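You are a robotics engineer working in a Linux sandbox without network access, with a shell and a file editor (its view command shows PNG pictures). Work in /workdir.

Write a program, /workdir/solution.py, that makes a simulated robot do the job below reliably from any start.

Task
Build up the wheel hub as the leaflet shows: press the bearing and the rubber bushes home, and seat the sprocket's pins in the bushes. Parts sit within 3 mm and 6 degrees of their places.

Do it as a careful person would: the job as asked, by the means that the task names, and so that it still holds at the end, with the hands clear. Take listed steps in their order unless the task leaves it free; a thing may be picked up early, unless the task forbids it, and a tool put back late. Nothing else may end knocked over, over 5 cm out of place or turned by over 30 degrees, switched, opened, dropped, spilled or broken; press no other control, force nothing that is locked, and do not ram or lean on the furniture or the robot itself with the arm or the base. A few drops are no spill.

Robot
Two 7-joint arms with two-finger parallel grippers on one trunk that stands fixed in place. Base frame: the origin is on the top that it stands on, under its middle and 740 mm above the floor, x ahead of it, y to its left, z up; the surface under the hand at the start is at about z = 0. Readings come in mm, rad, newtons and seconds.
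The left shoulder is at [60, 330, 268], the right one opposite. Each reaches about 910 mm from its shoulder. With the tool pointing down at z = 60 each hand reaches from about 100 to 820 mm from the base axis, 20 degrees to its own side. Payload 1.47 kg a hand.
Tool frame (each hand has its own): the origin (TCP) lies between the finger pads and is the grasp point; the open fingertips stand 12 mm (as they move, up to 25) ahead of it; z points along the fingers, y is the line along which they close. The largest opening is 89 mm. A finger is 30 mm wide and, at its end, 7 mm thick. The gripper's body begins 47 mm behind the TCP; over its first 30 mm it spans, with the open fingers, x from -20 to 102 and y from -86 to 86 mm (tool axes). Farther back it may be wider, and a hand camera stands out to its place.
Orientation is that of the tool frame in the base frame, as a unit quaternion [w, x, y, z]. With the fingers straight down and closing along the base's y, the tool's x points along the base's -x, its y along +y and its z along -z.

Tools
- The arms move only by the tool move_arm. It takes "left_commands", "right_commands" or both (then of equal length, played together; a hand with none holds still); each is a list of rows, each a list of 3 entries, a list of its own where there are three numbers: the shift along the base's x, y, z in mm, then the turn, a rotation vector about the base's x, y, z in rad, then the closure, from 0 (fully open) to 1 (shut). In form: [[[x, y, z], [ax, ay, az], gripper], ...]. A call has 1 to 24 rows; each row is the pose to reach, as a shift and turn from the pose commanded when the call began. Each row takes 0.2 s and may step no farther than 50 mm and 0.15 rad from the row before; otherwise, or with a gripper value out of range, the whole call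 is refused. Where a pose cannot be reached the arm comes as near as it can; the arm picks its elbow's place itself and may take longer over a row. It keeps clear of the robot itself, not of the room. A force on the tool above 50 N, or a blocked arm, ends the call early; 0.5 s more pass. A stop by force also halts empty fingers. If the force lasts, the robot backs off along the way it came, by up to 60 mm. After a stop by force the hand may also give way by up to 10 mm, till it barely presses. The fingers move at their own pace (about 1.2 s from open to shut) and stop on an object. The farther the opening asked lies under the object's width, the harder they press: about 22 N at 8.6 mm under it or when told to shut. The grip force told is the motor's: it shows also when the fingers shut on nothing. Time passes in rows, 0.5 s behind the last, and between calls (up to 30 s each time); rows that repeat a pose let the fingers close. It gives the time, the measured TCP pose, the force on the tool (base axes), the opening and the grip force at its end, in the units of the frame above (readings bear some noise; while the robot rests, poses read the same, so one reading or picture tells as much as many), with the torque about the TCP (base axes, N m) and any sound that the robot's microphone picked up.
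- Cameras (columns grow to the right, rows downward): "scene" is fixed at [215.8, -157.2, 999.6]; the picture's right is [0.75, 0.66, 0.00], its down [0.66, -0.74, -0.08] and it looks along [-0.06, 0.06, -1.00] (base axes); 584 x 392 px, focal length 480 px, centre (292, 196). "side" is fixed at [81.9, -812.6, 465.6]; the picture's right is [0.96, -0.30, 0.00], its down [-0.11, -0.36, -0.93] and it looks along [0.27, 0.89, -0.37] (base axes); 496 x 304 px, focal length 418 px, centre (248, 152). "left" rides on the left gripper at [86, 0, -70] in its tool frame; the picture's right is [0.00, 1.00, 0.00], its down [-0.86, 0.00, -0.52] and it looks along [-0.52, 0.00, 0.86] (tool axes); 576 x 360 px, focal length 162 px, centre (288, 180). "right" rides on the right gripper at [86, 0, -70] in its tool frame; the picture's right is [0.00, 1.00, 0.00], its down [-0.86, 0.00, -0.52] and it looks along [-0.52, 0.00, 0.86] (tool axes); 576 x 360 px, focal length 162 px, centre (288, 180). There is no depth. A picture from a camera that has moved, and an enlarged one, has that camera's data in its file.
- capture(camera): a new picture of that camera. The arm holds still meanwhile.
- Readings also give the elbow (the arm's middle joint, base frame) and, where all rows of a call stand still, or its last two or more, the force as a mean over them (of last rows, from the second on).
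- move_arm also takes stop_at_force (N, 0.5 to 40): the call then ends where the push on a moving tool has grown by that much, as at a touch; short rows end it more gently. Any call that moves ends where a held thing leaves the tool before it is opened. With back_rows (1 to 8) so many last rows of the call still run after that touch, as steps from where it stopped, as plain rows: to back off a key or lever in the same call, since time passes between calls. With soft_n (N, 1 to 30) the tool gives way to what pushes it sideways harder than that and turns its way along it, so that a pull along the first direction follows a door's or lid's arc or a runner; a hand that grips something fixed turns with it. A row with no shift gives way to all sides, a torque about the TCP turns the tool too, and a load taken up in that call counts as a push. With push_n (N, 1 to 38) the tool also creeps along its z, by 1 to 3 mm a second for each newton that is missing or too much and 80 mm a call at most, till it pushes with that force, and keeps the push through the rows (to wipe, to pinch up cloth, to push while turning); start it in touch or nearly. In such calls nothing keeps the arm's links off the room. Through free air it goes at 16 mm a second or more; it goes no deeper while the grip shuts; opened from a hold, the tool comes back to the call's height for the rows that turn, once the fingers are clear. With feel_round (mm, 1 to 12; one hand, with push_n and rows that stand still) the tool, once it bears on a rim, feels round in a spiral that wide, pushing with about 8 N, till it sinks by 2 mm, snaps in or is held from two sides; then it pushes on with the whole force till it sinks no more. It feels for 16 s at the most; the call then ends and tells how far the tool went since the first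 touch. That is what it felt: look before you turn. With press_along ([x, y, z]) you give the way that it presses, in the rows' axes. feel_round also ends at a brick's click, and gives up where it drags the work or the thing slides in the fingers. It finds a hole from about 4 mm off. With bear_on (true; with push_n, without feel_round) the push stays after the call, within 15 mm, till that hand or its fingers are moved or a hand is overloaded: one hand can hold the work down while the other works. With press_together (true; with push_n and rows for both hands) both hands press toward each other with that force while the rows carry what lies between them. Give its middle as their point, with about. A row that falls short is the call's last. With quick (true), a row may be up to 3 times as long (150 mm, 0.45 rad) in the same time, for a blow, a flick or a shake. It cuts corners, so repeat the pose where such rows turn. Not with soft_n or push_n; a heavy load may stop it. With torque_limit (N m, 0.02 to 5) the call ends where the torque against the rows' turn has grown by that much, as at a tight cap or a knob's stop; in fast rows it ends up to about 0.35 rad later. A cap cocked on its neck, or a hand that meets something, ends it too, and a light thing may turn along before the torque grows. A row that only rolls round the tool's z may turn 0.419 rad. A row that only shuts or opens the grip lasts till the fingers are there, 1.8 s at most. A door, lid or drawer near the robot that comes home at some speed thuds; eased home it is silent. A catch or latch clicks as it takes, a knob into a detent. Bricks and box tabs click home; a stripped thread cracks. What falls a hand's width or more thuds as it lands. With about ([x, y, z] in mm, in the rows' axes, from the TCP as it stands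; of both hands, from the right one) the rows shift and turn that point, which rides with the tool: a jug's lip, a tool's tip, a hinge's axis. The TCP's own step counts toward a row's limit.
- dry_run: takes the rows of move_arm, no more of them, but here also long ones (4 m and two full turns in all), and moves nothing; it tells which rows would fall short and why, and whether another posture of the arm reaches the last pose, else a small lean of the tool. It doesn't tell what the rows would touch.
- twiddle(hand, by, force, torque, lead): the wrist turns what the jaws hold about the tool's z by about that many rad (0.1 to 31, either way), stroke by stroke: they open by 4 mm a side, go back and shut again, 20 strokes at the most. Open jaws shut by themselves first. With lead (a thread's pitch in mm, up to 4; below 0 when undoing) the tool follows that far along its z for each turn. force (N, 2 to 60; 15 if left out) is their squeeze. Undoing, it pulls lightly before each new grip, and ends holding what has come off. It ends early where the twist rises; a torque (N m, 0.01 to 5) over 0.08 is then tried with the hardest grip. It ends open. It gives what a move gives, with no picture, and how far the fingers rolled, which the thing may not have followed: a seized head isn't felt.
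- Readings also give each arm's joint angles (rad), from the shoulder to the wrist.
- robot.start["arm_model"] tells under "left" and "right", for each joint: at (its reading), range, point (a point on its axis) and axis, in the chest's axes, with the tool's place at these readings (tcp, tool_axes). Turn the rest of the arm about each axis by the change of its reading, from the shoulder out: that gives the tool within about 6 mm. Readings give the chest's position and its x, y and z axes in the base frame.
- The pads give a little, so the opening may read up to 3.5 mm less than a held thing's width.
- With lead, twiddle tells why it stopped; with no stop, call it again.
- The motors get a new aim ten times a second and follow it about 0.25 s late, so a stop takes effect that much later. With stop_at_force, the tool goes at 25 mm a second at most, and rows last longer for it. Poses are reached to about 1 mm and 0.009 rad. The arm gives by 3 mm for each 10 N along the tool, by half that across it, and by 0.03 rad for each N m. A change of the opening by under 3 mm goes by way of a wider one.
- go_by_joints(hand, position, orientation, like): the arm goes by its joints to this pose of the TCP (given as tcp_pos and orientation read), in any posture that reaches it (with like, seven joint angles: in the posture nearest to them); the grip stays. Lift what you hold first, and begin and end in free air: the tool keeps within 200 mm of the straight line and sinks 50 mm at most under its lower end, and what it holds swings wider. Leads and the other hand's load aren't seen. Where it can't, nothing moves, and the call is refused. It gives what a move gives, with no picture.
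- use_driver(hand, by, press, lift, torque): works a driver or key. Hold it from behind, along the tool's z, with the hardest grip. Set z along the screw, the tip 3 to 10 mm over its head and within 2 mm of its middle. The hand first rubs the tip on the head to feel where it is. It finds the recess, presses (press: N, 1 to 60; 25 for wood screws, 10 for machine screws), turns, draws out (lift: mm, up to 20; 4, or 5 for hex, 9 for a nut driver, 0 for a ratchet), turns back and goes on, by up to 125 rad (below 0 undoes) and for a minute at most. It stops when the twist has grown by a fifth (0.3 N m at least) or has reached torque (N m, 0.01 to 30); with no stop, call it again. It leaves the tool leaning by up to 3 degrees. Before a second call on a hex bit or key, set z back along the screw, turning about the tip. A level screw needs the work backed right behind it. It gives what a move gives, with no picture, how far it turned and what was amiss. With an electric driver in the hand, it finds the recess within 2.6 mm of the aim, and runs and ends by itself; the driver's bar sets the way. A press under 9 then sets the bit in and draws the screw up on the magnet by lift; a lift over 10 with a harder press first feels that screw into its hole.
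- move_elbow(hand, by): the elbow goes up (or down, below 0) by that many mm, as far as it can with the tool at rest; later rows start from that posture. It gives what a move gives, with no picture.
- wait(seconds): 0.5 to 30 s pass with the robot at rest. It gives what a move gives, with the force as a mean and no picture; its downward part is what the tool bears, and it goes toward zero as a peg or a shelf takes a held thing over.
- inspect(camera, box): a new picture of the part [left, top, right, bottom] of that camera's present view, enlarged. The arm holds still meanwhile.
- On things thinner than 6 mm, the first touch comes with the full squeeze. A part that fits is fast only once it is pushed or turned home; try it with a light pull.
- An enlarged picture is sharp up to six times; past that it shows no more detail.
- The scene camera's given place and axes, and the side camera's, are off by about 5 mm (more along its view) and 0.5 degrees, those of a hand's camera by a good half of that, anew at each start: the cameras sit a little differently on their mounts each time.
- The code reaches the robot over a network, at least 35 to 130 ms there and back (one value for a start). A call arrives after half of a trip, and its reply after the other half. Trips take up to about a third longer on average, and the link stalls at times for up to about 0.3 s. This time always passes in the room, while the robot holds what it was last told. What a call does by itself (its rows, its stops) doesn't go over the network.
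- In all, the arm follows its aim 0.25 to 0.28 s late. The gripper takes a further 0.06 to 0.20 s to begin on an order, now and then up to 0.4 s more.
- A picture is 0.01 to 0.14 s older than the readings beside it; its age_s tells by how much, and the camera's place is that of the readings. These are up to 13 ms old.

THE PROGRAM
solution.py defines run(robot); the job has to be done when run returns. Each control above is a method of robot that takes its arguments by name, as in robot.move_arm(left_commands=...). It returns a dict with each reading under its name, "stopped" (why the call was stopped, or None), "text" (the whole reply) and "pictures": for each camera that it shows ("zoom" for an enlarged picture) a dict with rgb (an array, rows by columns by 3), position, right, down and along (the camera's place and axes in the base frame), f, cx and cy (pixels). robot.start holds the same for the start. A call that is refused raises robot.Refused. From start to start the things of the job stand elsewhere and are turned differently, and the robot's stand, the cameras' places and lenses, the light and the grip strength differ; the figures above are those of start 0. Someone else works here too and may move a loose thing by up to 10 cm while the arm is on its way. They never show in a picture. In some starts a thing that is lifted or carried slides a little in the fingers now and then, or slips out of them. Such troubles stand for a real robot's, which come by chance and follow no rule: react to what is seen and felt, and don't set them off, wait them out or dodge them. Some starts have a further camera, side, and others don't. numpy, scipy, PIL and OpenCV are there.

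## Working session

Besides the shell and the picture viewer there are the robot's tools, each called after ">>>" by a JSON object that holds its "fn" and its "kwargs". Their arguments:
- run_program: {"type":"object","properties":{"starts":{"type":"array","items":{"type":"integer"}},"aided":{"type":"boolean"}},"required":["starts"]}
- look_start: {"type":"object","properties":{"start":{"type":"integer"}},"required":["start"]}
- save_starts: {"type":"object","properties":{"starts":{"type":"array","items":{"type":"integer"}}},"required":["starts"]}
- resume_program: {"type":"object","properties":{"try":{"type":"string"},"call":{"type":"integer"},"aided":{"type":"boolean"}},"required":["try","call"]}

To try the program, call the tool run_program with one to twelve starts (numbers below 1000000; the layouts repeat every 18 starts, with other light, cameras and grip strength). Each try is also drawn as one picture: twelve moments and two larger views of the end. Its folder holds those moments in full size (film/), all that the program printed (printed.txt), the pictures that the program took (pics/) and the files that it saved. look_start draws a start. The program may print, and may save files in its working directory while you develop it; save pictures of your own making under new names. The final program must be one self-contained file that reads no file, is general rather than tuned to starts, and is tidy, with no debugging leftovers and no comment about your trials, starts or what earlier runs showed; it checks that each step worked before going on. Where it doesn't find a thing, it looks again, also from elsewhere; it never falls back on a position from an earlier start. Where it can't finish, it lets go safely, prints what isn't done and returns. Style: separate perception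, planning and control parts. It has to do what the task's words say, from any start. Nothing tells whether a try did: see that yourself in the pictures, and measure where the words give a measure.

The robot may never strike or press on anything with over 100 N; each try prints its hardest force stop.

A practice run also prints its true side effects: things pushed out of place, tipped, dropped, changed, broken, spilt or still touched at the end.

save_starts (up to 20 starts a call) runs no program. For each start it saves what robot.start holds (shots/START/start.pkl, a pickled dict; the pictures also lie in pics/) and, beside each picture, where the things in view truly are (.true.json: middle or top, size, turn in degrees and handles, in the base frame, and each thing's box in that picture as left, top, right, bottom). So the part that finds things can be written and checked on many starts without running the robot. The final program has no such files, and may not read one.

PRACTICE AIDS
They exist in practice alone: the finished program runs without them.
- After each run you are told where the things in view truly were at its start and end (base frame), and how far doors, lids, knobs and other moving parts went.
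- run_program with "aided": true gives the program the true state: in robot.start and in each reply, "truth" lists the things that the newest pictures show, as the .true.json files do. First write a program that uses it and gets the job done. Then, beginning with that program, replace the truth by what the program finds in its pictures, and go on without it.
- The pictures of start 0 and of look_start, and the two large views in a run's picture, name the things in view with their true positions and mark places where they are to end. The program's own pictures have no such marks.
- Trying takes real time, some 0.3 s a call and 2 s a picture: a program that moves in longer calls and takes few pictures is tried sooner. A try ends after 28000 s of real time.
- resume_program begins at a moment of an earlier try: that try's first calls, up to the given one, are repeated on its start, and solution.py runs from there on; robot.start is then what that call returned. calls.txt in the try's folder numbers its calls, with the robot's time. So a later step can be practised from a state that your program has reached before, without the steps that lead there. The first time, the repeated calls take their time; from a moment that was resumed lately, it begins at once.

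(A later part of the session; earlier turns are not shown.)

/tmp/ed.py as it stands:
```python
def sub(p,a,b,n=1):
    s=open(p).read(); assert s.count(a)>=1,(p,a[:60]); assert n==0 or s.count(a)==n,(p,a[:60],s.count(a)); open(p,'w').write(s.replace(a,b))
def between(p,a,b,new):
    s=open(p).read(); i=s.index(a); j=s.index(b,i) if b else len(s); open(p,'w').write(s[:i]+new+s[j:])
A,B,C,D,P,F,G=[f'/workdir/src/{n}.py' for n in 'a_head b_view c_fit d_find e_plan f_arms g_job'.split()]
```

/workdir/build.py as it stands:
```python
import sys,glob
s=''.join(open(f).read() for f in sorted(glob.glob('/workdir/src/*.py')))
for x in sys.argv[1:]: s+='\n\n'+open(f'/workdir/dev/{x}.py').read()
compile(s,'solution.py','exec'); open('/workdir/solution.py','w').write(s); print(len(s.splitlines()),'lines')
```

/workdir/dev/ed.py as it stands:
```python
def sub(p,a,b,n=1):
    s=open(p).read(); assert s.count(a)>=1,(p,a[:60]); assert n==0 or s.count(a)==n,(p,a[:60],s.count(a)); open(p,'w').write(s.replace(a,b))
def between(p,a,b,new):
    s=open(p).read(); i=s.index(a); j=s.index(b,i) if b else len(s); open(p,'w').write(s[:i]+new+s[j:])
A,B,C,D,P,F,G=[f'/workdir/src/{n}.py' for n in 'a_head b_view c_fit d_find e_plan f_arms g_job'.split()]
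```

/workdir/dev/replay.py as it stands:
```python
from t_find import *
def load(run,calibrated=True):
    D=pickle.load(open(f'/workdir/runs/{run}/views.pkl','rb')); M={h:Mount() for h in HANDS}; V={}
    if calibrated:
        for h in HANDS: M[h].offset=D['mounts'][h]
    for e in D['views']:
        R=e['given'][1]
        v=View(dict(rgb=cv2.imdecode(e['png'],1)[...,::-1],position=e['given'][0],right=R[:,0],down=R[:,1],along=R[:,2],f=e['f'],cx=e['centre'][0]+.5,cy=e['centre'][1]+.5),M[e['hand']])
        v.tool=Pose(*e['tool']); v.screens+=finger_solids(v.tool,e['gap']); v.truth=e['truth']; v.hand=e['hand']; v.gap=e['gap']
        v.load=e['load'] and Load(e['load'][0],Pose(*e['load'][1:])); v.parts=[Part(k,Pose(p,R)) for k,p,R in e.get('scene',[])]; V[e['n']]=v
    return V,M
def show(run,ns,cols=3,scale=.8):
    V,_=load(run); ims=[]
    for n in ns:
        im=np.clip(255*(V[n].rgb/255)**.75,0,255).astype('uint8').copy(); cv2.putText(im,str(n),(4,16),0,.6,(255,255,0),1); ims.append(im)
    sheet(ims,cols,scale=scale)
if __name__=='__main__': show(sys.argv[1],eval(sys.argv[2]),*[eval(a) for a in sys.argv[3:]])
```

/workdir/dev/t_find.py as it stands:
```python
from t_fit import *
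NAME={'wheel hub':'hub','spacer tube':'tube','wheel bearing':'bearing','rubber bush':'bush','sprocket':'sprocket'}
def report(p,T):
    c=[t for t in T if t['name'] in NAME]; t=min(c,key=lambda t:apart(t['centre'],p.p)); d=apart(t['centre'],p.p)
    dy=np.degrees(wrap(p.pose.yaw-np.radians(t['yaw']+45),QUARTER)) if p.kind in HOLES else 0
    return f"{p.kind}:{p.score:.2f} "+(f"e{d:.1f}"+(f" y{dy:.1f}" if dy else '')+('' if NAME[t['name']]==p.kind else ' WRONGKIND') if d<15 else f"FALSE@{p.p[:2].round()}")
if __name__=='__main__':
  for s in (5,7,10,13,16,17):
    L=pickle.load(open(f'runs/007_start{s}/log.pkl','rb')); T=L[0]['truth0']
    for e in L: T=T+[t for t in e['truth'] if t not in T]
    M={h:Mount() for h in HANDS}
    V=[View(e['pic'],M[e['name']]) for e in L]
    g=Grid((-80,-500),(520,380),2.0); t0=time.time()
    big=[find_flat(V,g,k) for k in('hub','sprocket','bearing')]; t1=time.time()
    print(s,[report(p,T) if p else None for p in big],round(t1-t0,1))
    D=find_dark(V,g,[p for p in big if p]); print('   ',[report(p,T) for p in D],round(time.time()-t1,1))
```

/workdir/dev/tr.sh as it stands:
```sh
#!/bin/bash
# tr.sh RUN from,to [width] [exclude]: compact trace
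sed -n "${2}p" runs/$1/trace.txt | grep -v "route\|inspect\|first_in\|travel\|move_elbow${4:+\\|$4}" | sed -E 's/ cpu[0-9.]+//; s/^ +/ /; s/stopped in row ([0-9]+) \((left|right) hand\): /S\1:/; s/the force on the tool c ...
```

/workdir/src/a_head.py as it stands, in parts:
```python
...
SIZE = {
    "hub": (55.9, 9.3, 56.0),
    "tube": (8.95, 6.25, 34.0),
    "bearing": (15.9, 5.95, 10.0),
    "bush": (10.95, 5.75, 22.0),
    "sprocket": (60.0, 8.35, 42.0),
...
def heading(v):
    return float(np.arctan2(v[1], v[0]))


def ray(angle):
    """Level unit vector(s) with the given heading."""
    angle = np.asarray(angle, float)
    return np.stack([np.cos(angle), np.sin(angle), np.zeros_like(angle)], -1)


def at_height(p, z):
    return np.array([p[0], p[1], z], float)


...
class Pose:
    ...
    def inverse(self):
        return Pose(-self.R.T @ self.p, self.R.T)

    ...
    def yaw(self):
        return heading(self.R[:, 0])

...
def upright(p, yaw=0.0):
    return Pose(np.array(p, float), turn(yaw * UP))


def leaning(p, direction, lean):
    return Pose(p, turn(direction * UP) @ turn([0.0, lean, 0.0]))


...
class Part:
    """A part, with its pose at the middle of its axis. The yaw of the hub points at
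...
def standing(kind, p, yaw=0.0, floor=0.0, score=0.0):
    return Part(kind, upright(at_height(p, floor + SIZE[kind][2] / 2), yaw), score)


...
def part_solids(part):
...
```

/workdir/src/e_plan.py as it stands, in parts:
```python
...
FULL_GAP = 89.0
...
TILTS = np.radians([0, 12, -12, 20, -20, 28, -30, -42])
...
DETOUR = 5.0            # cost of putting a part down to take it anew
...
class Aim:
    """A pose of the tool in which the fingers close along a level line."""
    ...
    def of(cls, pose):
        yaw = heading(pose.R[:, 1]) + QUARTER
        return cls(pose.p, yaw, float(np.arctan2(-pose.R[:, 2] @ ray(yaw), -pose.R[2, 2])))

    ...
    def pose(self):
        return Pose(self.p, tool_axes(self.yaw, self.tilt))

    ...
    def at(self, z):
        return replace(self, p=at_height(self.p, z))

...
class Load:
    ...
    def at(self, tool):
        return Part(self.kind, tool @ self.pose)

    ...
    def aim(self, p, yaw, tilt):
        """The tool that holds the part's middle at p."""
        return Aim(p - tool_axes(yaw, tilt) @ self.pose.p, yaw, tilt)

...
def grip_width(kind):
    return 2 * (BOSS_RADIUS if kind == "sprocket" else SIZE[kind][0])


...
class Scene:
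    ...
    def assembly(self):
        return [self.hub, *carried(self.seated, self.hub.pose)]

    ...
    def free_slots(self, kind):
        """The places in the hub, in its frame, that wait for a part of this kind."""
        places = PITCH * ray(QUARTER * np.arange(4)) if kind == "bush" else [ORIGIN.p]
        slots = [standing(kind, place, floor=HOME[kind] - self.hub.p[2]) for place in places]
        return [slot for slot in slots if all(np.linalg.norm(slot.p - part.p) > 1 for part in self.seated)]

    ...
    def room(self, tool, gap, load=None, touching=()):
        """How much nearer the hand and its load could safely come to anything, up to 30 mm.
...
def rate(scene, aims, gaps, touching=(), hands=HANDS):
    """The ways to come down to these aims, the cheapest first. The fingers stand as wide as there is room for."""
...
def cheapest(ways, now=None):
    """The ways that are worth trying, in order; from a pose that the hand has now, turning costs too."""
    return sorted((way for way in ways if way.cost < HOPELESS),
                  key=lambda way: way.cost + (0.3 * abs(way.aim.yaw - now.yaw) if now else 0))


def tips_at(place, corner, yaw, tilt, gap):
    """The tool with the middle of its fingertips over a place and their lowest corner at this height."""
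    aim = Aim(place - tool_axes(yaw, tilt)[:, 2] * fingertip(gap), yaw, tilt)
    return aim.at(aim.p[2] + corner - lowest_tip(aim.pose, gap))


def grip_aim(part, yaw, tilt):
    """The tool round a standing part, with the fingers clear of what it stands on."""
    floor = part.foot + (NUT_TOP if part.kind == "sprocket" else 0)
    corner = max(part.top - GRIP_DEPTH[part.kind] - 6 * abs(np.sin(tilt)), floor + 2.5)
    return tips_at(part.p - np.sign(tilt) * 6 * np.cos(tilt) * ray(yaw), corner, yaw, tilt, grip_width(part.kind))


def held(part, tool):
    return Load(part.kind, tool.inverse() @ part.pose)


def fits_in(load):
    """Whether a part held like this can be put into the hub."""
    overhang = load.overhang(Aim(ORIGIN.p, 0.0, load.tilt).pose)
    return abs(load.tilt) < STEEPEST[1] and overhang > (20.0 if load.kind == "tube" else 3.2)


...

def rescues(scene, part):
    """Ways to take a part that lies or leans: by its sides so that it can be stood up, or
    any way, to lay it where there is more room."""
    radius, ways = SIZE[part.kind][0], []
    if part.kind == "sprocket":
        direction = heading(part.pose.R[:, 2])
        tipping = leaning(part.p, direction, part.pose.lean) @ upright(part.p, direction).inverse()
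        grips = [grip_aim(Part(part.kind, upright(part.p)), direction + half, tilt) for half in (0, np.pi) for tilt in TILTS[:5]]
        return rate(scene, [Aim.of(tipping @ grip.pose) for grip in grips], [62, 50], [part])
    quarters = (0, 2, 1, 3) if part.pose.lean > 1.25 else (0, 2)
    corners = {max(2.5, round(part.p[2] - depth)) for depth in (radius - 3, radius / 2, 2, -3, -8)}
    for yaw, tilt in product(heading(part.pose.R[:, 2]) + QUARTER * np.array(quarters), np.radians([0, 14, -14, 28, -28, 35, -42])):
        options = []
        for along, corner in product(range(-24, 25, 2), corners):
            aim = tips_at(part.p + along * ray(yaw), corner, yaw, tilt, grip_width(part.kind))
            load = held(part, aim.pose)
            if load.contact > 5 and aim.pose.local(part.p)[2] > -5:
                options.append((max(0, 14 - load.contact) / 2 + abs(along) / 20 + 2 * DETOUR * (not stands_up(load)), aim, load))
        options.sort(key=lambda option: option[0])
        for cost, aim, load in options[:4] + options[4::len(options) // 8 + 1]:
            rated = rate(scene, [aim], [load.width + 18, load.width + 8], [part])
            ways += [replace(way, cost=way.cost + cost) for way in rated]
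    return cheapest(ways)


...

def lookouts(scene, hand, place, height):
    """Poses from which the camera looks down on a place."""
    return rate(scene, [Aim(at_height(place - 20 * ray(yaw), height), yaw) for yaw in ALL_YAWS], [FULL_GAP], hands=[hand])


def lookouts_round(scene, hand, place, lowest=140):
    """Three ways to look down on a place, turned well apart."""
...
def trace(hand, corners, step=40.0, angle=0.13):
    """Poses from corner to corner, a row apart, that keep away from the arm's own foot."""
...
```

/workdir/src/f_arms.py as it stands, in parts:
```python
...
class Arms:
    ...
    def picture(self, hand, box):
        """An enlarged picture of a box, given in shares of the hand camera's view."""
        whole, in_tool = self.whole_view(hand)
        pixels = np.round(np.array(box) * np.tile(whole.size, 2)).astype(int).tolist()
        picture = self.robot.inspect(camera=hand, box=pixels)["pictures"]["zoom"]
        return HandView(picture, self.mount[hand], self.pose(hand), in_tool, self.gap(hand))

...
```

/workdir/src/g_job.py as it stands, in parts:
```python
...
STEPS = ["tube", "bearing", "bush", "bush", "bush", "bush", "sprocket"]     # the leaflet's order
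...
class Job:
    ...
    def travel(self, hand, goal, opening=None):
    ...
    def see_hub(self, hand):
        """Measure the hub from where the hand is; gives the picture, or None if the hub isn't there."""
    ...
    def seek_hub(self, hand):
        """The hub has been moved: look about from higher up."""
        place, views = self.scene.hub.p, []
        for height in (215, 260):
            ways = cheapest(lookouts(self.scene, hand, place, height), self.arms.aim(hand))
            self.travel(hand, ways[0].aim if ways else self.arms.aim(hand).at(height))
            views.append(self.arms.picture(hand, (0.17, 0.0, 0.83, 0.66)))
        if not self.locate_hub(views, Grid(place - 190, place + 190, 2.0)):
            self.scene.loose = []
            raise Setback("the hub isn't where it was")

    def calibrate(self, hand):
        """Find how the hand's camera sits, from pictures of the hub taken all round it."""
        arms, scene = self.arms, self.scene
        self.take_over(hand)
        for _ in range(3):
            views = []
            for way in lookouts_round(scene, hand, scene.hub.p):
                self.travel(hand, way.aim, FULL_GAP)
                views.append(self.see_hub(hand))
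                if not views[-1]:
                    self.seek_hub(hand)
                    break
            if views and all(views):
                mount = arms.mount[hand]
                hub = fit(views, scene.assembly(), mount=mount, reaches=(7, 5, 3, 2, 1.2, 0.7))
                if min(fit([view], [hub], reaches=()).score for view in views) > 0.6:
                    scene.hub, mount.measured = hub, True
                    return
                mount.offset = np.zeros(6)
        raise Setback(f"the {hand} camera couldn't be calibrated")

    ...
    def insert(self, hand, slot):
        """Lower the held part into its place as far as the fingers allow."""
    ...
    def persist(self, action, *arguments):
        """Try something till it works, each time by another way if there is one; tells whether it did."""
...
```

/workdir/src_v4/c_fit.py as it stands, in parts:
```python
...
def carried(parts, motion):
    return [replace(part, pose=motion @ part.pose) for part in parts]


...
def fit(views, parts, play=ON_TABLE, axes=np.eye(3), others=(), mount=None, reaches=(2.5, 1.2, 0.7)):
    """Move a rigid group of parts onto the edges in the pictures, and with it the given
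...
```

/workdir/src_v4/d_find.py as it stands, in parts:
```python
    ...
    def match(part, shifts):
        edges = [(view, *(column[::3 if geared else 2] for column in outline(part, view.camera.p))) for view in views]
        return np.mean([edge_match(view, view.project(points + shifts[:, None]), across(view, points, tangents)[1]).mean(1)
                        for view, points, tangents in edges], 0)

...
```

>>> {"fn": "run_program", "kwargs": {"starts": [24,25,26], "aided": true}}

```text
start 24: the program ran to its end; ended at 378 s after 261 calls; force stops 0; side effects: none; picture: runs/018_start24/film.png
truly, at the start (base frame, mm): wheel hub middle [303.0, -66.0, 28.0], turned 78.0 degrees; spacer tube middle [137.0, 77.0, 17.0], turned -50.0 degrees; sprocket middle [223.0, -266.0, 21.0], turned 45.0 degrees; wheel bearing middle [136.0, -48.0, 5.0], turned -4.0 degrees; rubber bush middle [130.0, -106.0, 11.0], turned 129.0 degrees; rubber bush middle [286.0, 53.0, 11.0], turned -25.0 degrees; rubber bush middle [263.0, 147.0, 11.0], turned -100.0 degrees; rubber bush middle [197.0, 69.0, 11.0], turned 115.0 degrees; wheel hub leaflet middle [559.0, -45.0, 133.0], turned -82.0 degrees; rusty spring middle [415.0, 235.0, 59.0], turned -90.0 degrees; carburettor leaflet middle [464.0, -590.0, 133.0], turned -90.0 degrees; blue shroud middle [330.0, 235.0, 39.0], turned -90.0 degrees; new spring middle [385.0, 320.0, 59.0], turned -90.0 degrees; top eye middle [245.0, 250.0, 21.0], turned -90.0 degrees; brass float middle [235.0, -465.0, 18.0], turned -90.0 degrees; spring guide middle [310.0, 320.0, 9.0], turned -90.0 degrees
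truly, at the end (base frame, mm): wheel hub middle [303.0, -66.0, 28.0], turned 78.0 degrees; spacer tube middle [303.0, -65.0, 29.0], turned -44.0 degrees; sprocket middle [303.0, -66.0, 68.0], turned 78.0 degrees; wheel bearing middle [303.0, -66.0, 51.0], turned -5.0 degrees; rubber bush middle [271.0, -86.0, 51.0], turned 128.0 degrees; rubber bush middle [324.0, -98.0, 51.0], turned -24.0 degrees; rubber bush middle [283.0, -34.0, 51.0], turned -106.0 degrees; rubber bush middle [335.0, -45.0, 51.0], turned 116.0 degrees; wheel hub leaflet middle [559.0, -45.0, 133.0], turned -82.0 degrees; scrap tray middle [325.0, 595.0, 15.0], turned -90.0 degrees; blue shroud middle [330.0, 235.0, 39.0], turned -90.0 degrees; rusty spring middle [415.0, 235.0, 59.0], turned -90.0 degrees
NUDGE calibrate 0 [-16. -45.   0.]
NUDGE hover 1 [-80.   6.   0.]
NUDGE hover 2 [  8. -82.   0.]
NUDGE hover 4 [-86.  36.   0.]
The hub is built up.

start 25: the program ran to its end; ended at 381 s after 272 calls; force stops 0; side effects: none; picture: runs/018_start25/film.png
truly, at the start (base frame, mm): wheel hub middle [285.0, 25.0, 28.0], turned -19.0 degrees; spacer tube middle [79.0, 19.0, 17.0], turned 21.0 degrees; sprocket middle [242.0, -276.0, 21.0], turned 9.0 degrees; wheel bearing middle [284.0, 184.0, 5.0], turned 126.0 degrees; rubber bush middle [285.0, -120.0, 11.0], turned 142.0 degrees; rubber bush middle [184.0, -126.0, 11.0], turned -106.0 degrees; rubber bush middle [168.0, 37.0, 11.0], turned -78.0 degrees; rubber bush middle [82.0, 143.0, 11.0], turned 50.0 degrees; wheel hub leaflet middle [573.0, -63.0, 133.0], turned -88.0 degrees; rusty spring middle [415.0, 285.0, 59.0], turned -90.0 degrees; blue shroud middle [330.0, 285.0, 39.0], turned -90.0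 degrees; new spring middle [385.0, 370.0, 59.0], turned -90.0 degrees; top eye middle [245.0, 300.0, 21.0], turned -90.0 degrees; carburettor leaflet middle [464.0, -540.0, 133.0], turned -90.0 degrees; brass float middle [235.0, -415.0, 18.0], turned -90.0 degrees; spring guide middle [310.0, 370.0, 9.0], turned -90.0 degrees
truly, at the end (base frame, mm): wheel hub middle [285.0, 25.0, 28.0], turned -19.0 degrees; spacer tube middle [284.0, 24.0, 29.0], turned 38.0 degrees; sprocket middle [285.0, 24.0, 68.0], turned -19.0 degrees; wheel bearing middle [285.0, 25.0, 51.0], turned 127.0 degrees; rubber bush middle [319.0, 41.0, 51.0], turned 142.0 degrees; rubber bush middle [301.0, -10.0, 51.0], turned -106.0 degrees; rubber bush middle [268.0, 59.0, 51.0], turned -83.0 degrees; rubber bush middle [250.0, 8.0, 51.0], turned 53.0 degrees; wheel hub leaflet middle [573.0, -63.0, 133.0], turned -88.0 degrees; blue shroud middle [330.0, 285.0, 39.0], turned -90.0 degrees; rusty spring middle [415.0, 285.0, 59.0], turned -90.0 degrees; scrap tray middle [325.0, 645.0, 15.0], turned -90.0 degrees; top eye middle [245.0, 300.0, 21.0], turned -90.0 degrees; new spring middle [385.0, 370.0, 59.0], turned -90.0 degrees
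NUDGE hover 0 [58. -4.  0.]
NUDGE hover 3 [34. 66.  0.]
NUDGE hover 4 [-18.  46.   0.]
NUDGE hover 6 [-19.  18.   0.]
Setback: the hub isn't where it was
The hub is built up.

start 26: the program ran to its end; ended at 508 s after 339 calls; force stops 0; side effects: none; picture: runs/018_start26/film.png
truly, at the start (base frame, mm): wheel hub middle [145.0, -62.0, 28.0], turned 23.0 degrees; spacer tube middle [269.0, 47.0, 17.0], turned -142.0 degrees; sprocket middle [239.0, -247.0, 21.0], turned -141.0 degrees; wheel bearing middle [164.0, 177.0, 5.0], turned 160.0 degrees; rubber bush middle [379.0, 226.0, 11.0], turned 38.0 degrees; rubber bush middle [216.0, 149.0, 11.0], turned -3.0 degrees; rubber bush middle [172.0, 67.0, 11.0], turned 115.0 degrees; rubber bush middle [326.0, -119.0, 11.0], turned 75.0 degrees; rusty spring middle [415.0, 285.0, 59.0], turned -90.0 degrees; blue shroud middle [330.0, 285.0, 39.0], turned -90.0 degrees; wheel hub leaflet middle [563.0, 5.0, 133.0], turned -104.0 degrees; new spring middle [385.0, 370.0, 59.0], turned -90.0 degrees; top eye middle [245.0, 300.0, 21.0], turned -90.0 degrees; carburettor leaflet middle [464.0, -540.0, 133.0], turned -90.0 degrees; brass float middle [235.0, -415.0, 18.0], turned -90.0 degrees; spring guide middle [310.0, 370.0, 9.0], turned -90.0 degrees
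truly, at the end (base frame, mm): wheel hub middle [145.0, -62.0, 28.0], turned 22.0 degrees; spacer tube middle [145.0, -61.0, 29.0], turned -143.0 degrees; sprocket middle [145.0, -62.0, 68.0], turned -157.0 degrees; wheel bearing middle [145.0, -62.0, 51.0], turned 159.0 degrees; rubber bush middle [110.0, -47.0, 51.0], turned 86.0 degrees; rubber bush middle [130.0, -97.0, 51.0], turned -2.0 degrees; rubber bush middle [180.0, -76.0, 51.0], turned 114.0 degrees; rubber bush middle [159.0, -26.0, 51.0], turned 70.0 degrees; scrap tray middle [325.0, 645.0, 15.0], turned -90.0 degrees; new spring middle [385.0, 370.0, 59.0], turned -90.0 degrees
NUDGE calibrate 0 [ 83. -44.   0.]
Setback: the left camera couldn't be calibrated
NUDGE hover 1 [-71. -35.   0.]
NUDGE hover 2 [ 66. -46.   0.]
The hub is built up.
```

```bash
cd /workdir; n=$(grep -n -m1 "isn't where" runs/018_start25/trace.txt | cut -d: -f1); dev/tr.sh 018_start25 "$((n-22)),$((n+32))" 170 "^ *#" | awk '!(/!!/ && p==$0){print} {p=$0}'; echo; n=$(grep -n -m1 "calibrated" runs/018_start26/trace.txt | cut -d: -f1); dev/tr.sh 018_start26 "20,$n" 150 "^ *#" | tail -32
```

```text
 NUDGE [-19.2 17.6 0. ]
 hover right <sprocket [ 0. 0. 40.] lean0.0 s0.00 true[242, -276, 21] tilt0 yaw54>
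 -> Way(0.8 right Aim([265.1 40.9 99.5] 75 12) 52) 
 see_hub right
 -> None <hub [265.5 42.2 28. ] lean0.0 s0.89 true[285, 25, 28] tilt0 yaw26>
 seek_hub right
 locate_hub
 -> False 
 !! Setback("the hub isn't where it was")
do_step 6
 bring sprocket 6
 hover right <sprocket [ 0. 0. 40.] lean0.0 s0.00 true[262, 30, 228] tilt12 yaw9>
 -> Way(0.9 right Aim([264.2 42.6 99.5] -15 12) 52) 
 see_hub right
 -> None <hub [265.5 42.2 28. ] lean0.0 s0.89 true[285, 25, 28] tilt0 yaw26>
 seek_hub right
 locate_hub
 -> True 
 -> Way(0.8 right Aim([283.4 24.7 99.5] 1 12) 52) 

 locate_hub
 -> True 
 NUDGE [ 82.8 -44.2 0. ]
 calibrate left
 see_hub left
 -> None <hub [ 227. -104.5 28. ] lean0.0 s0.58 true[145, -62, 28] tilt0 yaw68>
 seek_hub left
 locate_hub
 -> True 
 see_hub left
 -> View <hub [148.3 -64.8 28. ] lean0.0 s0.95 true[145, -62, 28] tilt0 yaw68>
 see_hub left
 -> View <hub [146.9 -57.6 28. ] lean0.0 s0.96 true[145, -62, 28] tilt0 yaw68>
 see_hub left
 -> View <hub [140.1 -60.1 28. ] lean0.0 s0.95 true[145, -62, 28] tilt0 yaw68>
 see_hub left
 -> View <hub [148. -64.7 28. ] lean0.0 s0.96 true[145, -62, 28] tilt0 yaw68>
 see_hub left
 -> View <hub [147. -57.7 28. ] lean0.0 s0.95 true[145, -62, 28] tilt0 yaw68>
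 see_hub left
 -> View <hub [140.1 -60.3 28. ] lean0.0 s0.95 true[145, -62, 28] tilt0 yaw68>
 !! Setback("the left camera couldn't be calibrated")
```

```bash
cd /workdir; cat > /tmp/e10.py <<'EOF'
import sys; sys.path.insert(0,'/tmp')
from ed import *
sub(P,'''def lookouts(scene, hand, place, height):
    """Poses from which the camera looks down on a place."""
    return rate(scene, [Aim(at_height(place - 20 * ray(yaw), height), yaw)''','''def lookouts(scene, hand, place, height, behind=20.0):
    """Poses from which the camera looks down on a place."""
    return rate(scene, [Aim(at_height(place - behind * ray(yaw), height), yaw)''')
sub(G,'''        place, views = self.scene.hub.p, []
        for height in (215, 260):
            ways = cheapest(lookouts(self.scene, hand, place, height), self.arms.aim(hand))
            self.travel(hand, ways[0].aim if ways else self.arms.aim(hand).at(height))
            views.append(self.arms.picture(hand, (0.17, 0.0, 0.83, 0.66)))
''','''        arms, place, views = self.arms, self.scene.hub.p, []
        load = arms.load[hand]
        for height, behind in ((215, 20), (260, 110)):
            ways = cheapest(lookouts(self.scene, hand, place, height, behind), arms.aim(hand))
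            self.travel(hand, ways[0].aim if ways else arms.aim(hand).at(height))
            view = arms.picture(hand, (0.17, 0.0, 0.83, 0.66))
            views.append(view.behind(part_solids(load.at(view.tool))) if load else view)
''')
sub(G,'''            views = []
            for way in lookouts_round(scene, hand, scene.hub.p):
                self.travel(hand, way.aim, FULL_GAP)
                views.append(self.see_hub(hand))
''','''            views, places = [], []
            for way in lookouts_round(scene, hand, scene.hub.p):
                self.travel(hand, way.aim, FULL_GAP)
                views.append(self.see_hub(hand))
                places.append(scene.hub.p)
''')
sub(G,'''                hub = fit(views, scene.assembly(), mount=mount, reaches=(7, 5, 3, 2, 1.2, 0.7))
''','''                guess = carried(scene.assembly(), upright(np.mean(places, 0) - scene.hub.p))
                hub = fit(views, guess, mount=mount, reaches=(7, 7, 5, 3, 2, 1.2, 0.7))
''')
EOF
python3 /tmp/e10.py; python3 build.py; cat > dev/t_cal.py <<'EOF'
from replay import *
import re,glob,os
for d in sorted(glob.glob('/workdir/runs/01[5-9]_start*')):
    run=os.path.basename(d); L=open(d+'/trace.txt').read().split('\n'); V,M=load(run,False); out=[]
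    for i,l in enumerate(L):
        if not re.match(r' *calibrate',l): continue
        ns=[];ps=[]
        for k in L[i+1:i+90]:
            if re.match(r' *#\d+ inspect',k): n=int(re.search(r'#(\d+)',k).group(1))
            m=re.match(r' *-> View <hub \[(.*?)\] lean0.0 yaw([\d.]+)',k)
            if m: ns.append(n); ps.append(np.array(m.group(1).split(),float)); yaw=np.radians(float(m.group(2)))
            if len(ns)==3: break
        W=[V[n] for n in ns]; m=W[0].mount; r=[]
        for p,re_ in ((ps[-1],(7,5,3,2,1.2,.7)),(np.mean(ps,0),(7,7,5,3,2,1.2,.7))):
            m.offset=np.zeros(6); h=fit(W,[standing('hub',p,yaw)],mount=m,reaches=re_); r.append(round(min(fit([v],[h],reaches=()).score for v in W),2))
        out.append((round(float(np.linalg.norm(ps-np.mean(ps,0),axis=1).max()),1),*r))
    print(run,out)
EOF
python3 dev/t_cal.py
```

```text
2046 lines
015_start10 [(3.1, 0.95, 0.95), (1.6, 0.95, 0.95)]
015_start11 [(4.2, 0.93, 0.93), (1.3, 0.95, 0.95)]
015_start12 [(2.8, 0.94, 0.94), (0.9, 0.96, 0.96)]
015_start14 [(4.2, 0.94, 0.94), (3.7, 0.96, 0.96)]
015_start15 [(3.7, 0.93, 0.93), (4.5, 0.95, 0.95)]
015_start9 [(2.8, 0.94, 0.94), (2.6, 0.95, 0.95)]
016_start19 [(4.2, 0.93, 0.93), (1.6, 0.95, 0.95)]
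016_start20 [(3.3, 0.95, 0.95), (2.2, 0.96, 0.96)]
016_start21 [(2.4, 0.93, 0.93), (3.0, 0.94, 0.94)]
016_start23 [(2.8, 0.94, 0.94), (2.8, 0.95, 0.95)]
017_start108 [(2.5, 0.92, 0.92), (4.6, 0.95, 0.95)]
017_start109 [(3.9, 0.95, 0.95), (1.9, 0.96, 0.96)]
017_start110 [(1.2, 0.93, 0.93), (3.3, 0.95, 0.95)]
017_start111 [(5.0, 0.94, 0.94), (3.0, 0.95, 0.95)]
017_start112 [(4.7, 0.93, 0.93), (0.8, 0.95, 0.95)]
017_start113 [(0.4, 0.96, 0.96), (2.9, 0.95, 0.95)]
018_start24 [(4.0, 0.94, 0.94), (1.5, 0.93, 0.93)]
018_start25 [(3.0, 0.94, 0.94), (2.7, 0.96, 0.96)]
018_start26 [(5.1, 0.4, 0.95), (5.0, 0.95, 0.95), (2.4, 0.94, 0.94)]
```

```bash
cd /workdir; python3 build.py shim drop
```

```text
2172 lines
```

>>> {"fn": "run_program", "kwargs": {"starts": [27,28,29,30], "aided": true}}

```text
start 27: the program ran to its end; ended at 816 s after 434 calls; force stops 0; side effects: none; picture: runs/019_start27/film.png
truly, at the start (base frame, mm): wheel hub middle [194.0, -9.0, 28.0], turned 175.0 degrees; spacer tube middle [139.0, 168.0, 17.0], turned 20.0 degrees; sprocket middle [200.0, -254.0, 21.0], turned -5.0 degrees; wheel bearing middle [377.0, 33.0, 5.0], turned -174.0 degrees; rubber bush middle [332.0, -116.0, 11.0], turned -77.0 degrees; rubber bush middle [345.0, -58.0, 11.0], turned 55.0 degrees; rubber bush middle [377.0, 99.0, 11.0], turned 159.0 degrees; rubber bush middle [86.0, 92.0, 11.0], turned 138.0 degrees; wheel hub leaflet middle [571.0, -58.0, 133.0], turned -77.0 degrees; rusty spring middle [415.0, 285.0, 59.0], turned -90.0 degrees; blue shroud middle [330.0, 285.0, 39.0], turned -90.0 degrees; new spring middle [385.0, 370.0, 59.0], turned -90.0 degrees; top eye middle [245.0, 300.0, 21.0], turned -90.0 degrees; brass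 float middle [235.0, -415.0, 18.0], turned -90.0 degrees; spring guide middle [310.0, 370.0, 9.0], turned -90.0 degrees; float chamber lid middle [150.0, -415.0, 17.0], turned -90.0 degrees
truly, at the end (base frame, mm): wheel hub middle [194.0, -9.0, 28.0], turned 174.0 degrees; spacer tube middle [194.0, -9.0, 29.0], turned 23.0 degrees; sprocket middle [137.0, -51.0, 48.0], turned -27.0 degrees; wheel bearing middle [194.0, -9.0, 51.0], turned -177.0 degrees; rubber bush middle [224.0, 15.0, 51.0], turned -48.0 degrees; rubber bush middle [170.0, 21.0, 51.0], turned 72.0 degrees; rubber bush middle [218.0, -38.0, 51.0], turned 156.0 degrees; rubber bush middle [165.0, -32.0, 51.0], turned 134.0 degrees; scrap tray middle [325.0, 645.0, 15.0], turned -90.0 degrees; new spring middle [385.0, 370.0, 59.0], turned -90.0 degrees
Setback: test drop of bush at z95, 78 from hub
Setback: test drop of sprocket at z111, 18 from hub
Setback: neither hand can take the sprocket
Setback: neither hand can take the sprocket
Setback: neither hand can take the sprocket
Not done: sprocket

start 28: the program ran to its end; ended at 581 s after 341 calls; force stops 0; side effects: none; picture: runs/019_start28/film.png
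truly, at the start (base frame, mm): wheel hub middle [232.0, -188.0, 28.0], turned -96.0 degrees; spacer tube middle [326.0, 24.0, 17.0], turned 88.0 degrees; sprocket middle [254.0, -347.0, 21.0], turned -173.0 degrees; wheel bearing middle [3.0, -92.0, 5.0], turned -116.0 degrees; rubber bush middle [107.0, -188.0, 11.0], turned 120.0 degrees; rubber bush middle [192.0, 99.0, 11.0], turned 4.0 degrees; rubber bush middle [44.0, -159.0, 11.0], turned -91.0 degrees; rubber bush middle [90.0, -112.0, 11.0], turned 180.0 degrees; wheel hub leaflet middle [456.0, -227.0, 133.0], turned -92.0 degrees; rusty spring middle [365.0, 135.0, 59.0], turned -90.0 degrees; carburettor leaflet middle [414.0, -690.0, 133.0], turned -90.0 degrees; blue shroud middle [280.0, 135.0, 39.0], turned -90.0 degrees; new spring middle [335.0, 220.0, 59.0], turned -90.0 degrees; brass float middle [185.0, -565.0, 18.0], turned -90.0 degrees; top eye middle [195.0, 150.0, 21.0], turned -90.0 degrees; carburettor body middle [159.0, -690.0, 38.0], turned -90.0 degrees
truly, at the end (base frame, mm): wheel hub middle [232.0, -188.0, 28.0], turned -96.0 degrees; spacer tube middle [232.0, -188.0, 29.0], turned 28.0 degrees; sprocket middle [232.0, -189.0, 68.0], turned 174.0 degrees; wheel bearing middle [232.0, -188.0, 51.0], turned -114.0 degrees; rubber bush middle [256.0, -218.0, 51.0], turned 106.0 degrees; rubber bush middle [202.0, -213.0, 51.0], turned -118.0 degrees; rubber bush middle [262.0, -164.0, 51.0], turned -100.0 degrees; rubber bush middle [208.0, -159.0, 51.0], turned -172.0 degrees; wheel hub leaflet middle [456.0, -227.0, 133.0], turned -92.0 degrees; reed valve middle [335.0, 735.0, 31.0], turned -90.0 degrees; scrap tray middle [275.0, 495.0, 15.0], turned -90.0 degrees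; blue shroud middle [280.0, 135.0, 39.0], turned -90.0 degrees
Setback: test drop of tube at z101, 23 from hub
Setback: the bush isn't where it was
Setback: test drop of sprocket at z111, 20 from hub
The hub is built up.

start 29: the program ran to its end; ended at 673 s after 385 calls; force stops 0; side effects: none; picture: runs/019_start29/film.png
truly, at the start (base frame, mm): wheel hub middle [275.0, -45.0, 28.0], turned -90.0 degrees; spacer tube middle [185.0, -14.0, 17.0], turned -12.0 degrees; sprocket middle [254.0, -208.0, 21.0], turned -100.0 degrees; wheel bearing middle [288.0, 54.0, 5.0], turned -180.0 degrees; rubber bush middle [354.0, -153.0, 11.0], turned -166.0 degrees; rubber bush middle [198.0, 112.0, 11.0], turned 73.0 degrees; rubber bush middle [53.0, 85.0, 11.0], turned -64.0 degrees; rubber bush middle [119.0, 62.0, 11.0], turned 145.0 degrees; carburettor leaflet middle [464.0, -540.0, 133.0], turned -90.0 degrees; brass float middle [235.0, -415.0, 18.0], turned -90.0 degrees; wheel hub leaflet middle [550.0, 19.0, 133.0], turned -91.0 degrees; carburettor body middle [209.0, -540.0, 38.0], turned -90.0 degrees; rusty spring middle [415.0, 285.0, 59.0], turned -90.0 degrees; blue shroud middle [330.0, 285.0, 39.0], turned -90.0 degrees; float chamber lid middle [150.0, -415.0, 17.0], turned -90.0 degrees; top eye middle [245.0, 300.0, 21.0], turned -90.0 degrees
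truly, at the end (base frame, mm): wheel hub middle [275.0, -44.0, 28.0], turned -90.0 degrees; spacer tube middle [275.0, -45.0, 29.0], turned 76.0 degrees; sprocket middle [275.0, -45.0, 68.0], turned 0.0 degrees; wheel bearing middle [275.0, -44.0, 51.0], turned -179.0 degrees; rubber bush middle [302.0, -18.0, 51.0], turned -164.0 degrees; rubber bush middle [301.0, -71.0, 51.0], turned 73.0 degrees; rubber bush middle [248.0, -71.0, 51.0], turned -89.0 degrees; rubber bush middle [248.0, -18.0, 51.0], turned -158.0 degrees; wheel hub leaflet middle [550.0, 19.0, 133.0], turned -91.0 degrees; scrap tray middle [325.0, 645.0, 15.0], turned -90.0 degrees; new spring middle [385.0, 370.0, 59.0], turned -90.0 degrees; blue shroud middle [330.0, 285.0, 39.0], turned -90.0 degrees
Setback: the tube slipped out of the right hand
Setback: the fingers didn't close on the bush
Setback: test drop of bush at z95, 62 from hub
Setback: the right hand didn't get to its place
Setback: test drop of sprocket at z112, 40 from hub
The hub is built up.

start 30: the program ran to its end; ended at 667 s after 368 calls; force stops 0; side effects: none; picture: runs/019_start30/film.png
truly, at the start (base frame, mm): wheel hub middle [264.0, -24.0, 28.0], turned -93.0 degrees; spacer tube middle [186.0, -170.0, 17.0], turned 123.0 degrees; sprocket middle [301.0, -218.0, 21.0], turned -38.0 degrees; wheel bearing middle [143.0, -70.0, 5.0], turned 151.0 degrees; rubber bush middle [105.0, 12.0, 11.0], turned 49.0 degrees; rubber bush middle [276.0, 176.0, 11.0], turned -2.0 degrees; rubber bush middle [366.0, 138.0, 11.0], turned 89.0 degrees; rubber bush middle [359.0, 17.0, 11.0], turned -88.0 degrees; rusty spring middle [415.0, 285.0, 59.0], turned -90.0 degrees; blue shroud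 middle [330.0, 285.0, 39.0], turned -90.0 degrees; wheel hub leaflet middle [530.0, -42.0, 133.0], turned -85.0 degrees; new spring middle [385.0, 370.0, 59.0], turned -90.0 degrees; top eye middle [245.0, 300.0, 21.0], turned -90.0 degrees; spring guide middle [310.0, 370.0, 9.0], turned -90.0 degrees; brass float middle [235.0, -415.0, 18.0], turned -90.0 degrees; carburettor leaflet middle [464.0, -540.0, 133.0], turned -90.0 degrees
truly, at the end (base frame, mm): wheel hub middle [264.0, -24.0, 28.0], turned -93.0 degrees; spacer tube middle [264.0, -25.0, 29.0], turned 99.0 degrees; sprocket middle [244.0, -90.0, 50.0], turned -9.0 degrees; wheel bearing middle [264.0, -24.0, 51.0], turned 151.0 degrees; rubber bush middle [292.0, 1.0, 51.0], turned 51.0 degrees; rubber bush middle [238.0, 4.0, 51.0], turned 3.0 degrees; rubber bush middle [236.0, -50.0, 51.0], turned 103.0 degrees; rubber bush middle [290.0, -52.0, 51.0], turned -81.0 degrees; carburettor leaflet middle [464.0, -540.0, 133.0], turned -90.0 degrees; wheel hub leaflet middle [530.0, -42.0, 133.0], turned -85.0 degrees; carburettor body middle [209.0, -540.0, 38.0], turned -90.0 degrees; brass float middle [235.0, -415.0, 18.0], turned -90.0 degrees
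Setback: test drop of sprocket at z111, 20 from hub
Setback: neither hand can take the sprocket
Setback: neither hand can take the sprocket
Setback: neither hand can take the sprocket
Not done: sprocket
```

```bash
cd /workdir; for r in 27 30; do n=$(grep -n -m1 "neither" runs/019_start$r/trace.txt | cut -d: -f1); sed -n "$((n-16)),$n p" runs/019_start$r/trace.txt | grep -v route | sed -E 's/ +/ /g' | cut -c1-230 | tail -9; echo; done; for r in 28 29; do grep -A3 "pick <sprocket" runs/019_start$r/trace.txt | grep "pick\|Way" | sed -E 's/ +/ /g' | cut -c1-130; done
```

```text
 travel right Aim([119.7 -41.1 182. ] -30 0) 89.0
 #350 t609.6 18 r [119.7 -41. 181. ] F[-0.1 0.3 -0.2] gap88.2 j7 1.1 el407,1.0 
 #351 inspect right [129, 9, 446, 207]
 -> 3 views cpu1.0
 find_strays sprocket
 -> [<sprocket [136.9 -51. 48.1] lean50.2 yaw30.7 s0.62 true[137.0, -51.0, 48.0] tilt50 yaw18>] cpu3.8
 pick <sprocket [136.9 -51. 48.1] lean50.2 yaw30.7 s0.62 true[137.0, -51.0, 48.0] tilt50 yaw18> <sprocket [ 0. 0. 40.] lean0.0 yaw0.0 s0.00 true[137.0, -51.0, 48.0] tilt50 yaw18>
 first_in_reach
 !! Setback('neither hand can take the sprocket')

 travel right Aim([232.7 -73.4 182. ] -60 0) 89.0
 #284 t457.0 21 r [233.4 -71.9 181.9] F[ 1.3 -0.2 -0.3] gap88.6 j7 1.7 el532,0.6 
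 #285 inspect right [130, 9, 446, 207]
 -> 3 views cpu0.9
 find_strays sprocket
 -> [<sprocket [243.6 -90.3 50. ] lean51.3 yaw23.0 s0.59 true[244.0, -90.0, 50.0] tilt52 yaw36>] cpu3.8
 pick <sprocket [243.6 -90.3 50. ] lean51.3 yaw23.0 s0.59 true[244.0, -90.0, 50.0] tilt52 yaw36> <sprocket [ 0. 0. 40.] lean0.0 yaw0.0 s0.00 true[244.0, -90.0, 50.0] tilt52 yaw36>
 first_in_reach
 !! Setback('neither hand can take the sprocket')

 pick <sprocket [ 253.8 -347.4 21. ] lean0.0 yaw51.8 s0.86 true[254.0, -347.0, 21.0] tilt0 yaw52> <sprocket [ 0. 0. 40.] lean0.0 y
 pick <sprocket [ 232.5 -231. 67.5] lean20.1 yaw42.3 s0.80 true[232.0, -231.0, 67.0] tilt20 yaw40> <sprocket [ 0. 0. 40.] lean0.0 
 -> Way(2.6 right Aim([ 231.8 -239.8 99. ] 86 -0) 62) cpu0.1
 pick <sprocket [ 254.1 -208. 21. ] lean0.0 yaw35.3 s0.89 true[254.0, -208.0, 21.0] tilt0 yaw35> <sprocket [ 0. 0. 40.] lean0.0 ya
 pick <sprocket [ 355.5 -116.4 35. ] lean30.1 yaw29.3 s0.79 true[356.0, -117.0, 35.0] tilt30 yaw27> <sprocket [ 0. 0. 40.] lean0.0
 -> Way(2.1 right Aim([ 368. -122.9 64.4] -27 10) 62) cpu0.0
```

```bash
cd /workdir; cat > /tmp/e11.py <<'EOF'
import sys; sys.path.insert(0,'/tmp')
from ed import *
sub(P,'''    return tips_at(part.p - np.sign(tilt) * 6 * np.cos(tilt) * ray(yaw), corner, yaw, tilt, grip_width(part.kind))
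''','''    beyond = np.sign(tilt) * np.interp(abs(tilt), [0.35, 0.7], [6, 12]) * np.cos(tilt)
    return tips_at(part.p - beyond * ray(yaw), corner, yaw, tilt, grip_width(part.kind))
''')
between(P,'def rescues(scene, part):','''    quarters = ''','''def sprocket_rescues(scene, part):
    """Ways to take the leaning sprocket by its boss."""
    direction, ways = heading(part.pose.R[:, 2]), []
    tipping = leaning(part.p, direction, part.pose.lean) @ upright(part.p, direction).inverse()
    for yaw, tilt in product((direction, direction + np.pi), [*TILTS, -0.9, -1.05]):
        aim = Aim.of(tipping @ grip_aim(Part(part.kind, upright(part.p)), yaw, tilt).pose)
        ways += [replace(way, cost=way.cost + 2 * abs(tilt) + DETOUR * (not fits_in(held(part, aim.pose))))
                 for way in rate(scene, [aim], [62, 50], [part])]
    return cheapest(ways)


def rescues(scene, part):
    """Ways to take a part that lies or leans: by its sides so that it can be stood up, or
    any way, to lay it where there is more room."""
    if part.kind == "sprocket":
        return sprocket_rescues(scene, part)
    radius, ways = SIZE[part.kind][0], []
''')
EOF
python3 /tmp/e11.py; cat > dev/preset.py <<'EOF'
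# ---- practice only: go on from a state in which the first steps are done
_FIRST = 6
_locate = Job.locate_hub
def _locate2(self, *a):
    r = _locate(self, *a)
    while r and len(self.scene.seated) < _FIRST:
        self.scene.seated.append(self.scene.free_slots(STEPS[len(self.scene.seated)])[0])
    return r
Job.locate_hub = _locate2
ATTEMPTS = 4
def _run(robot):
    job = Job(robot); done = _FIRST
    while done < len(STEPS) and job.persist(job.do_step, done): done += 1
    job.persist(job.withdraw); print('done', done)
EOF
python3 build.py shim preset; for r in 27 30; do grep -B2 "TESTDROP sprocket" runs/019_start$r/trace.txt | head -1 | cut -c1-80; grep -A12 "TESTDROP sprocket" runs/019_start$r/trace.txt | grep -m1 "#" | cut -c1-80; done; sed -n '1,2p' runs/019_start27/calls.txt | cut -c1-150; grep -n "" runs/019_start27/calls.txt | sed -n '345,352p' | cut -c1-110;  grep -n "" runs/019_start30/calls.txt | sed -n '228,240p' | cut -c1-110
```

```text
2166 lines
        #336 t569.1 5  r [181.7 -17.  144.1] F[ 0.3 -0.7  0. ] gap53.5 j7 0.3 el
            #338 t576.7 22  r [198.4 -18.2 182. ] F[ 1.1 -0.1  0.1] gap88.2 j7 -
        #244 t365.1 6  r [255.5 -42.  139.9] F[-0.1 -0.2  0.9] gap54.6 j7 -0.7 e
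            #246 t371.8 19  r [275.4 -47.7 183.3] F[0.2 0.2 0.4] gap88.6 j7 -2.2
1 0.8 s move_arm
2 3.0 s move_arm
345:345 597.6 s move_arm
346:346 600.8 s move_arm
347:347 600.8 s inspect
348:348 605.3 s move_arm
349:349 605.3 s inspect
350:350 609.6 s move_arm
351:351 609.6 s inspect
352:352 615.1 s move_arm
228:228 338.3 s move_arm
229:229 338.4 s inspect
230:230 340.5 s move_arm
231:231 344.9 s move_arm
232:232 346.0 s move_elbow
233:233 346.1 s dry_run
234:234 351.1 s move_arm
235:235 351.2 s inspect
236:236 352.7 s move_arm
237:237 355.2 s move_arm
238:238 356.4 s move_arm
239:239 358.5 s move_arm
240:240 359.9 s move_arm
```

>>> {"fn": "resume_program", "kwargs": {"try": "019_start27", "call": 338, "aided": true}}

```text
start 27: the program ran to its end; ended at 879 s after 147 calls; force stops 0; side effects: none; picture: runs/020_start27/film.png
truly, at the start (base frame, mm): wheel hub middle [194.0, -9.0, 28.0], turned 175.0 degrees; spacer tube middle [139.0, 168.0, 17.0], turned 20.0 degrees; sprocket middle [200.0, -254.0, 21.0], turned -5.0 degrees; wheel bearing middle [377.0, 33.0, 5.0], turned -174.0 degrees; rubber bush middle [332.0, -116.0, 11.0], turned -77.0 degrees; rubber bush middle [345.0, -58.0, 11.0], turned 55.0 degrees; rubber bush middle [377.0, 99.0, 11.0], turned 159.0 degrees; rubber bush middle [86.0, 92.0, 11.0], turned 138.0 degrees; wheel hub leaflet middle [571.0, -58.0, 133.0], turned -77.0 degrees; rusty spring middle [415.0, 285.0, 59.0], turned -90.0 degrees; blue shroud middle [330.0, 285.0, 39.0], turned -90.0 degrees; new spring middle [385.0, 370.0, 59.0], turned -90.0 degrees; top eye middle [245.0, 300.0, 21.0], turned -90.0 degrees; brass float middle [235.0, -415.0, 18.0], turned -90.0 degrees; spring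 guide middle [310.0, 370.0, 9.0], turned -90.0 degrees; float chamber lid middle [150.0, -415.0, 17.0], turned -90.0 degrees
truly, at the end (base frame, mm): wheel hub middle [194.0, -9.0, 28.0], turned 174.0 degrees; spacer tube middle [194.0, -9.0, 29.0], turned 23.0 degrees; sprocket middle [195.0, -8.0, 68.0], turned -6.0 degrees; wheel bearing middle [194.0, -9.0, 51.0], turned -177.0 degrees; rubber bush middle [224.0, 15.0, 51.0], turned -48.0 degrees; rubber bush middle [170.0, 21.0, 51.0], turned 72.0 degrees; rubber bush middle [218.0, -38.0, 51.0], turned 156.0 degrees; rubber bush middle [165.0, -32.0, 51.0], turned 134.0 degrees; carburettor leaflet middle [464.0, -540.0, 133.0], turned -90.0 degrees; carburettor body middle [209.0, -540.0, 38.0], turned -90.0 degrees; blue shroud middle [330.0, 285.0, 39.0], turned -90.0 degrees; brass float middle [235.0, -415.0, 18.0], turned -90.0 degrees; top eye middle [245.0, 300.0, 21.0], turned -90.0 degrees
Setback: the left camera couldn't be calibrated
done 7
```

>>> {"fn": "resume_program", "kwargs": {"try": "019_start30", "call": 246, "aided": true}}

```text
start 30: the program ran to its end; ended at 574 s after 94 calls; force stops 0; side effects: none; picture: runs/021_start30/film.png
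truly, at the start (base frame, mm): wheel hub middle [264.0, -24.0, 28.0], turned -93.0 degrees; spacer tube middle [186.0, -170.0, 17.0], turned 123.0 degrees; sprocket middle [301.0, -218.0, 21.0], turned -38.0 degrees; wheel bearing middle [143.0, -70.0, 5.0], turned 151.0 degrees; rubber bush middle [105.0, 12.0, 11.0], turned 49.0 degrees; rubber bush middle [276.0, 176.0, 11.0], turned -2.0 degrees; rubber bush middle [366.0, 138.0, 11.0], turned 89.0 degrees; rubber bush middle [359.0, 17.0, 11.0], turned -88.0 degrees; rusty spring middle [415.0, 285.0, 59.0], turned -90.0 degrees; blue shroud middle [330.0, 285.0, 39.0], turned -90.0 degrees; wheel hub leaflet middle [530.0, -42.0, 133.0], turned -85.0 degrees; new spring middle [385.0, 370.0, 59.0], turned -90.0 degrees; top eye middle [245.0, 300.0, 21.0], turned -90.0 degrees; spring guide middle [310.0, 370.0, 9.0], turned -90.0 degrees; brass float middle [235.0, -415.0, 18.0], turned -90.0 degrees; carburettor leaflet middle [464.0, -540.0, 133.0], turned -90.0 degrees
truly, at the end (base frame, mm): wheel hub middle [264.0, -24.0, 28.0], turned -93.0 degrees; spacer tube middle [264.0, -25.0, 29.0], turned 99.0 degrees; sprocket middle [264.0, -25.0, 68.0], turned -3.0 degrees; wheel bearing middle [264.0, -24.0, 51.0], turned 151.0 degrees; rubber bush middle [292.0, 1.0, 51.0], turned 51.0 degrees; rubber bush middle [238.0, 4.0, 51.0], turned 3.0 degrees; rubber bush middle [236.0, -50.0, 51.0], turned 103.0 degrees; rubber bush middle [290.0, -52.0, 51.0], turned -81.0 degrees; wheel hub leaflet middle [530.0, -42.0, 133.0], turned -85.0 degrees; carburettor leaflet middle [464.0, -540.0, 133.0], turned -90.0 degrees; carburettor body middle [209.0, -540.0, 38.0], turned -90.0 degrees; blue shroud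 middle [330.0, 285.0, 39.0], turned -90.0 degrees; rusty spring middle [415.0, 285.0, 59.0], turned -90.0 degrees; brass float middle [235.0, -415.0, 18.0], turned -90.0 degrees
done 7
```

```bash
cd /workdir; rm -rf src_v5; cp -r src src_v5; python3 build.py shim
```

```text
2150 lines
```

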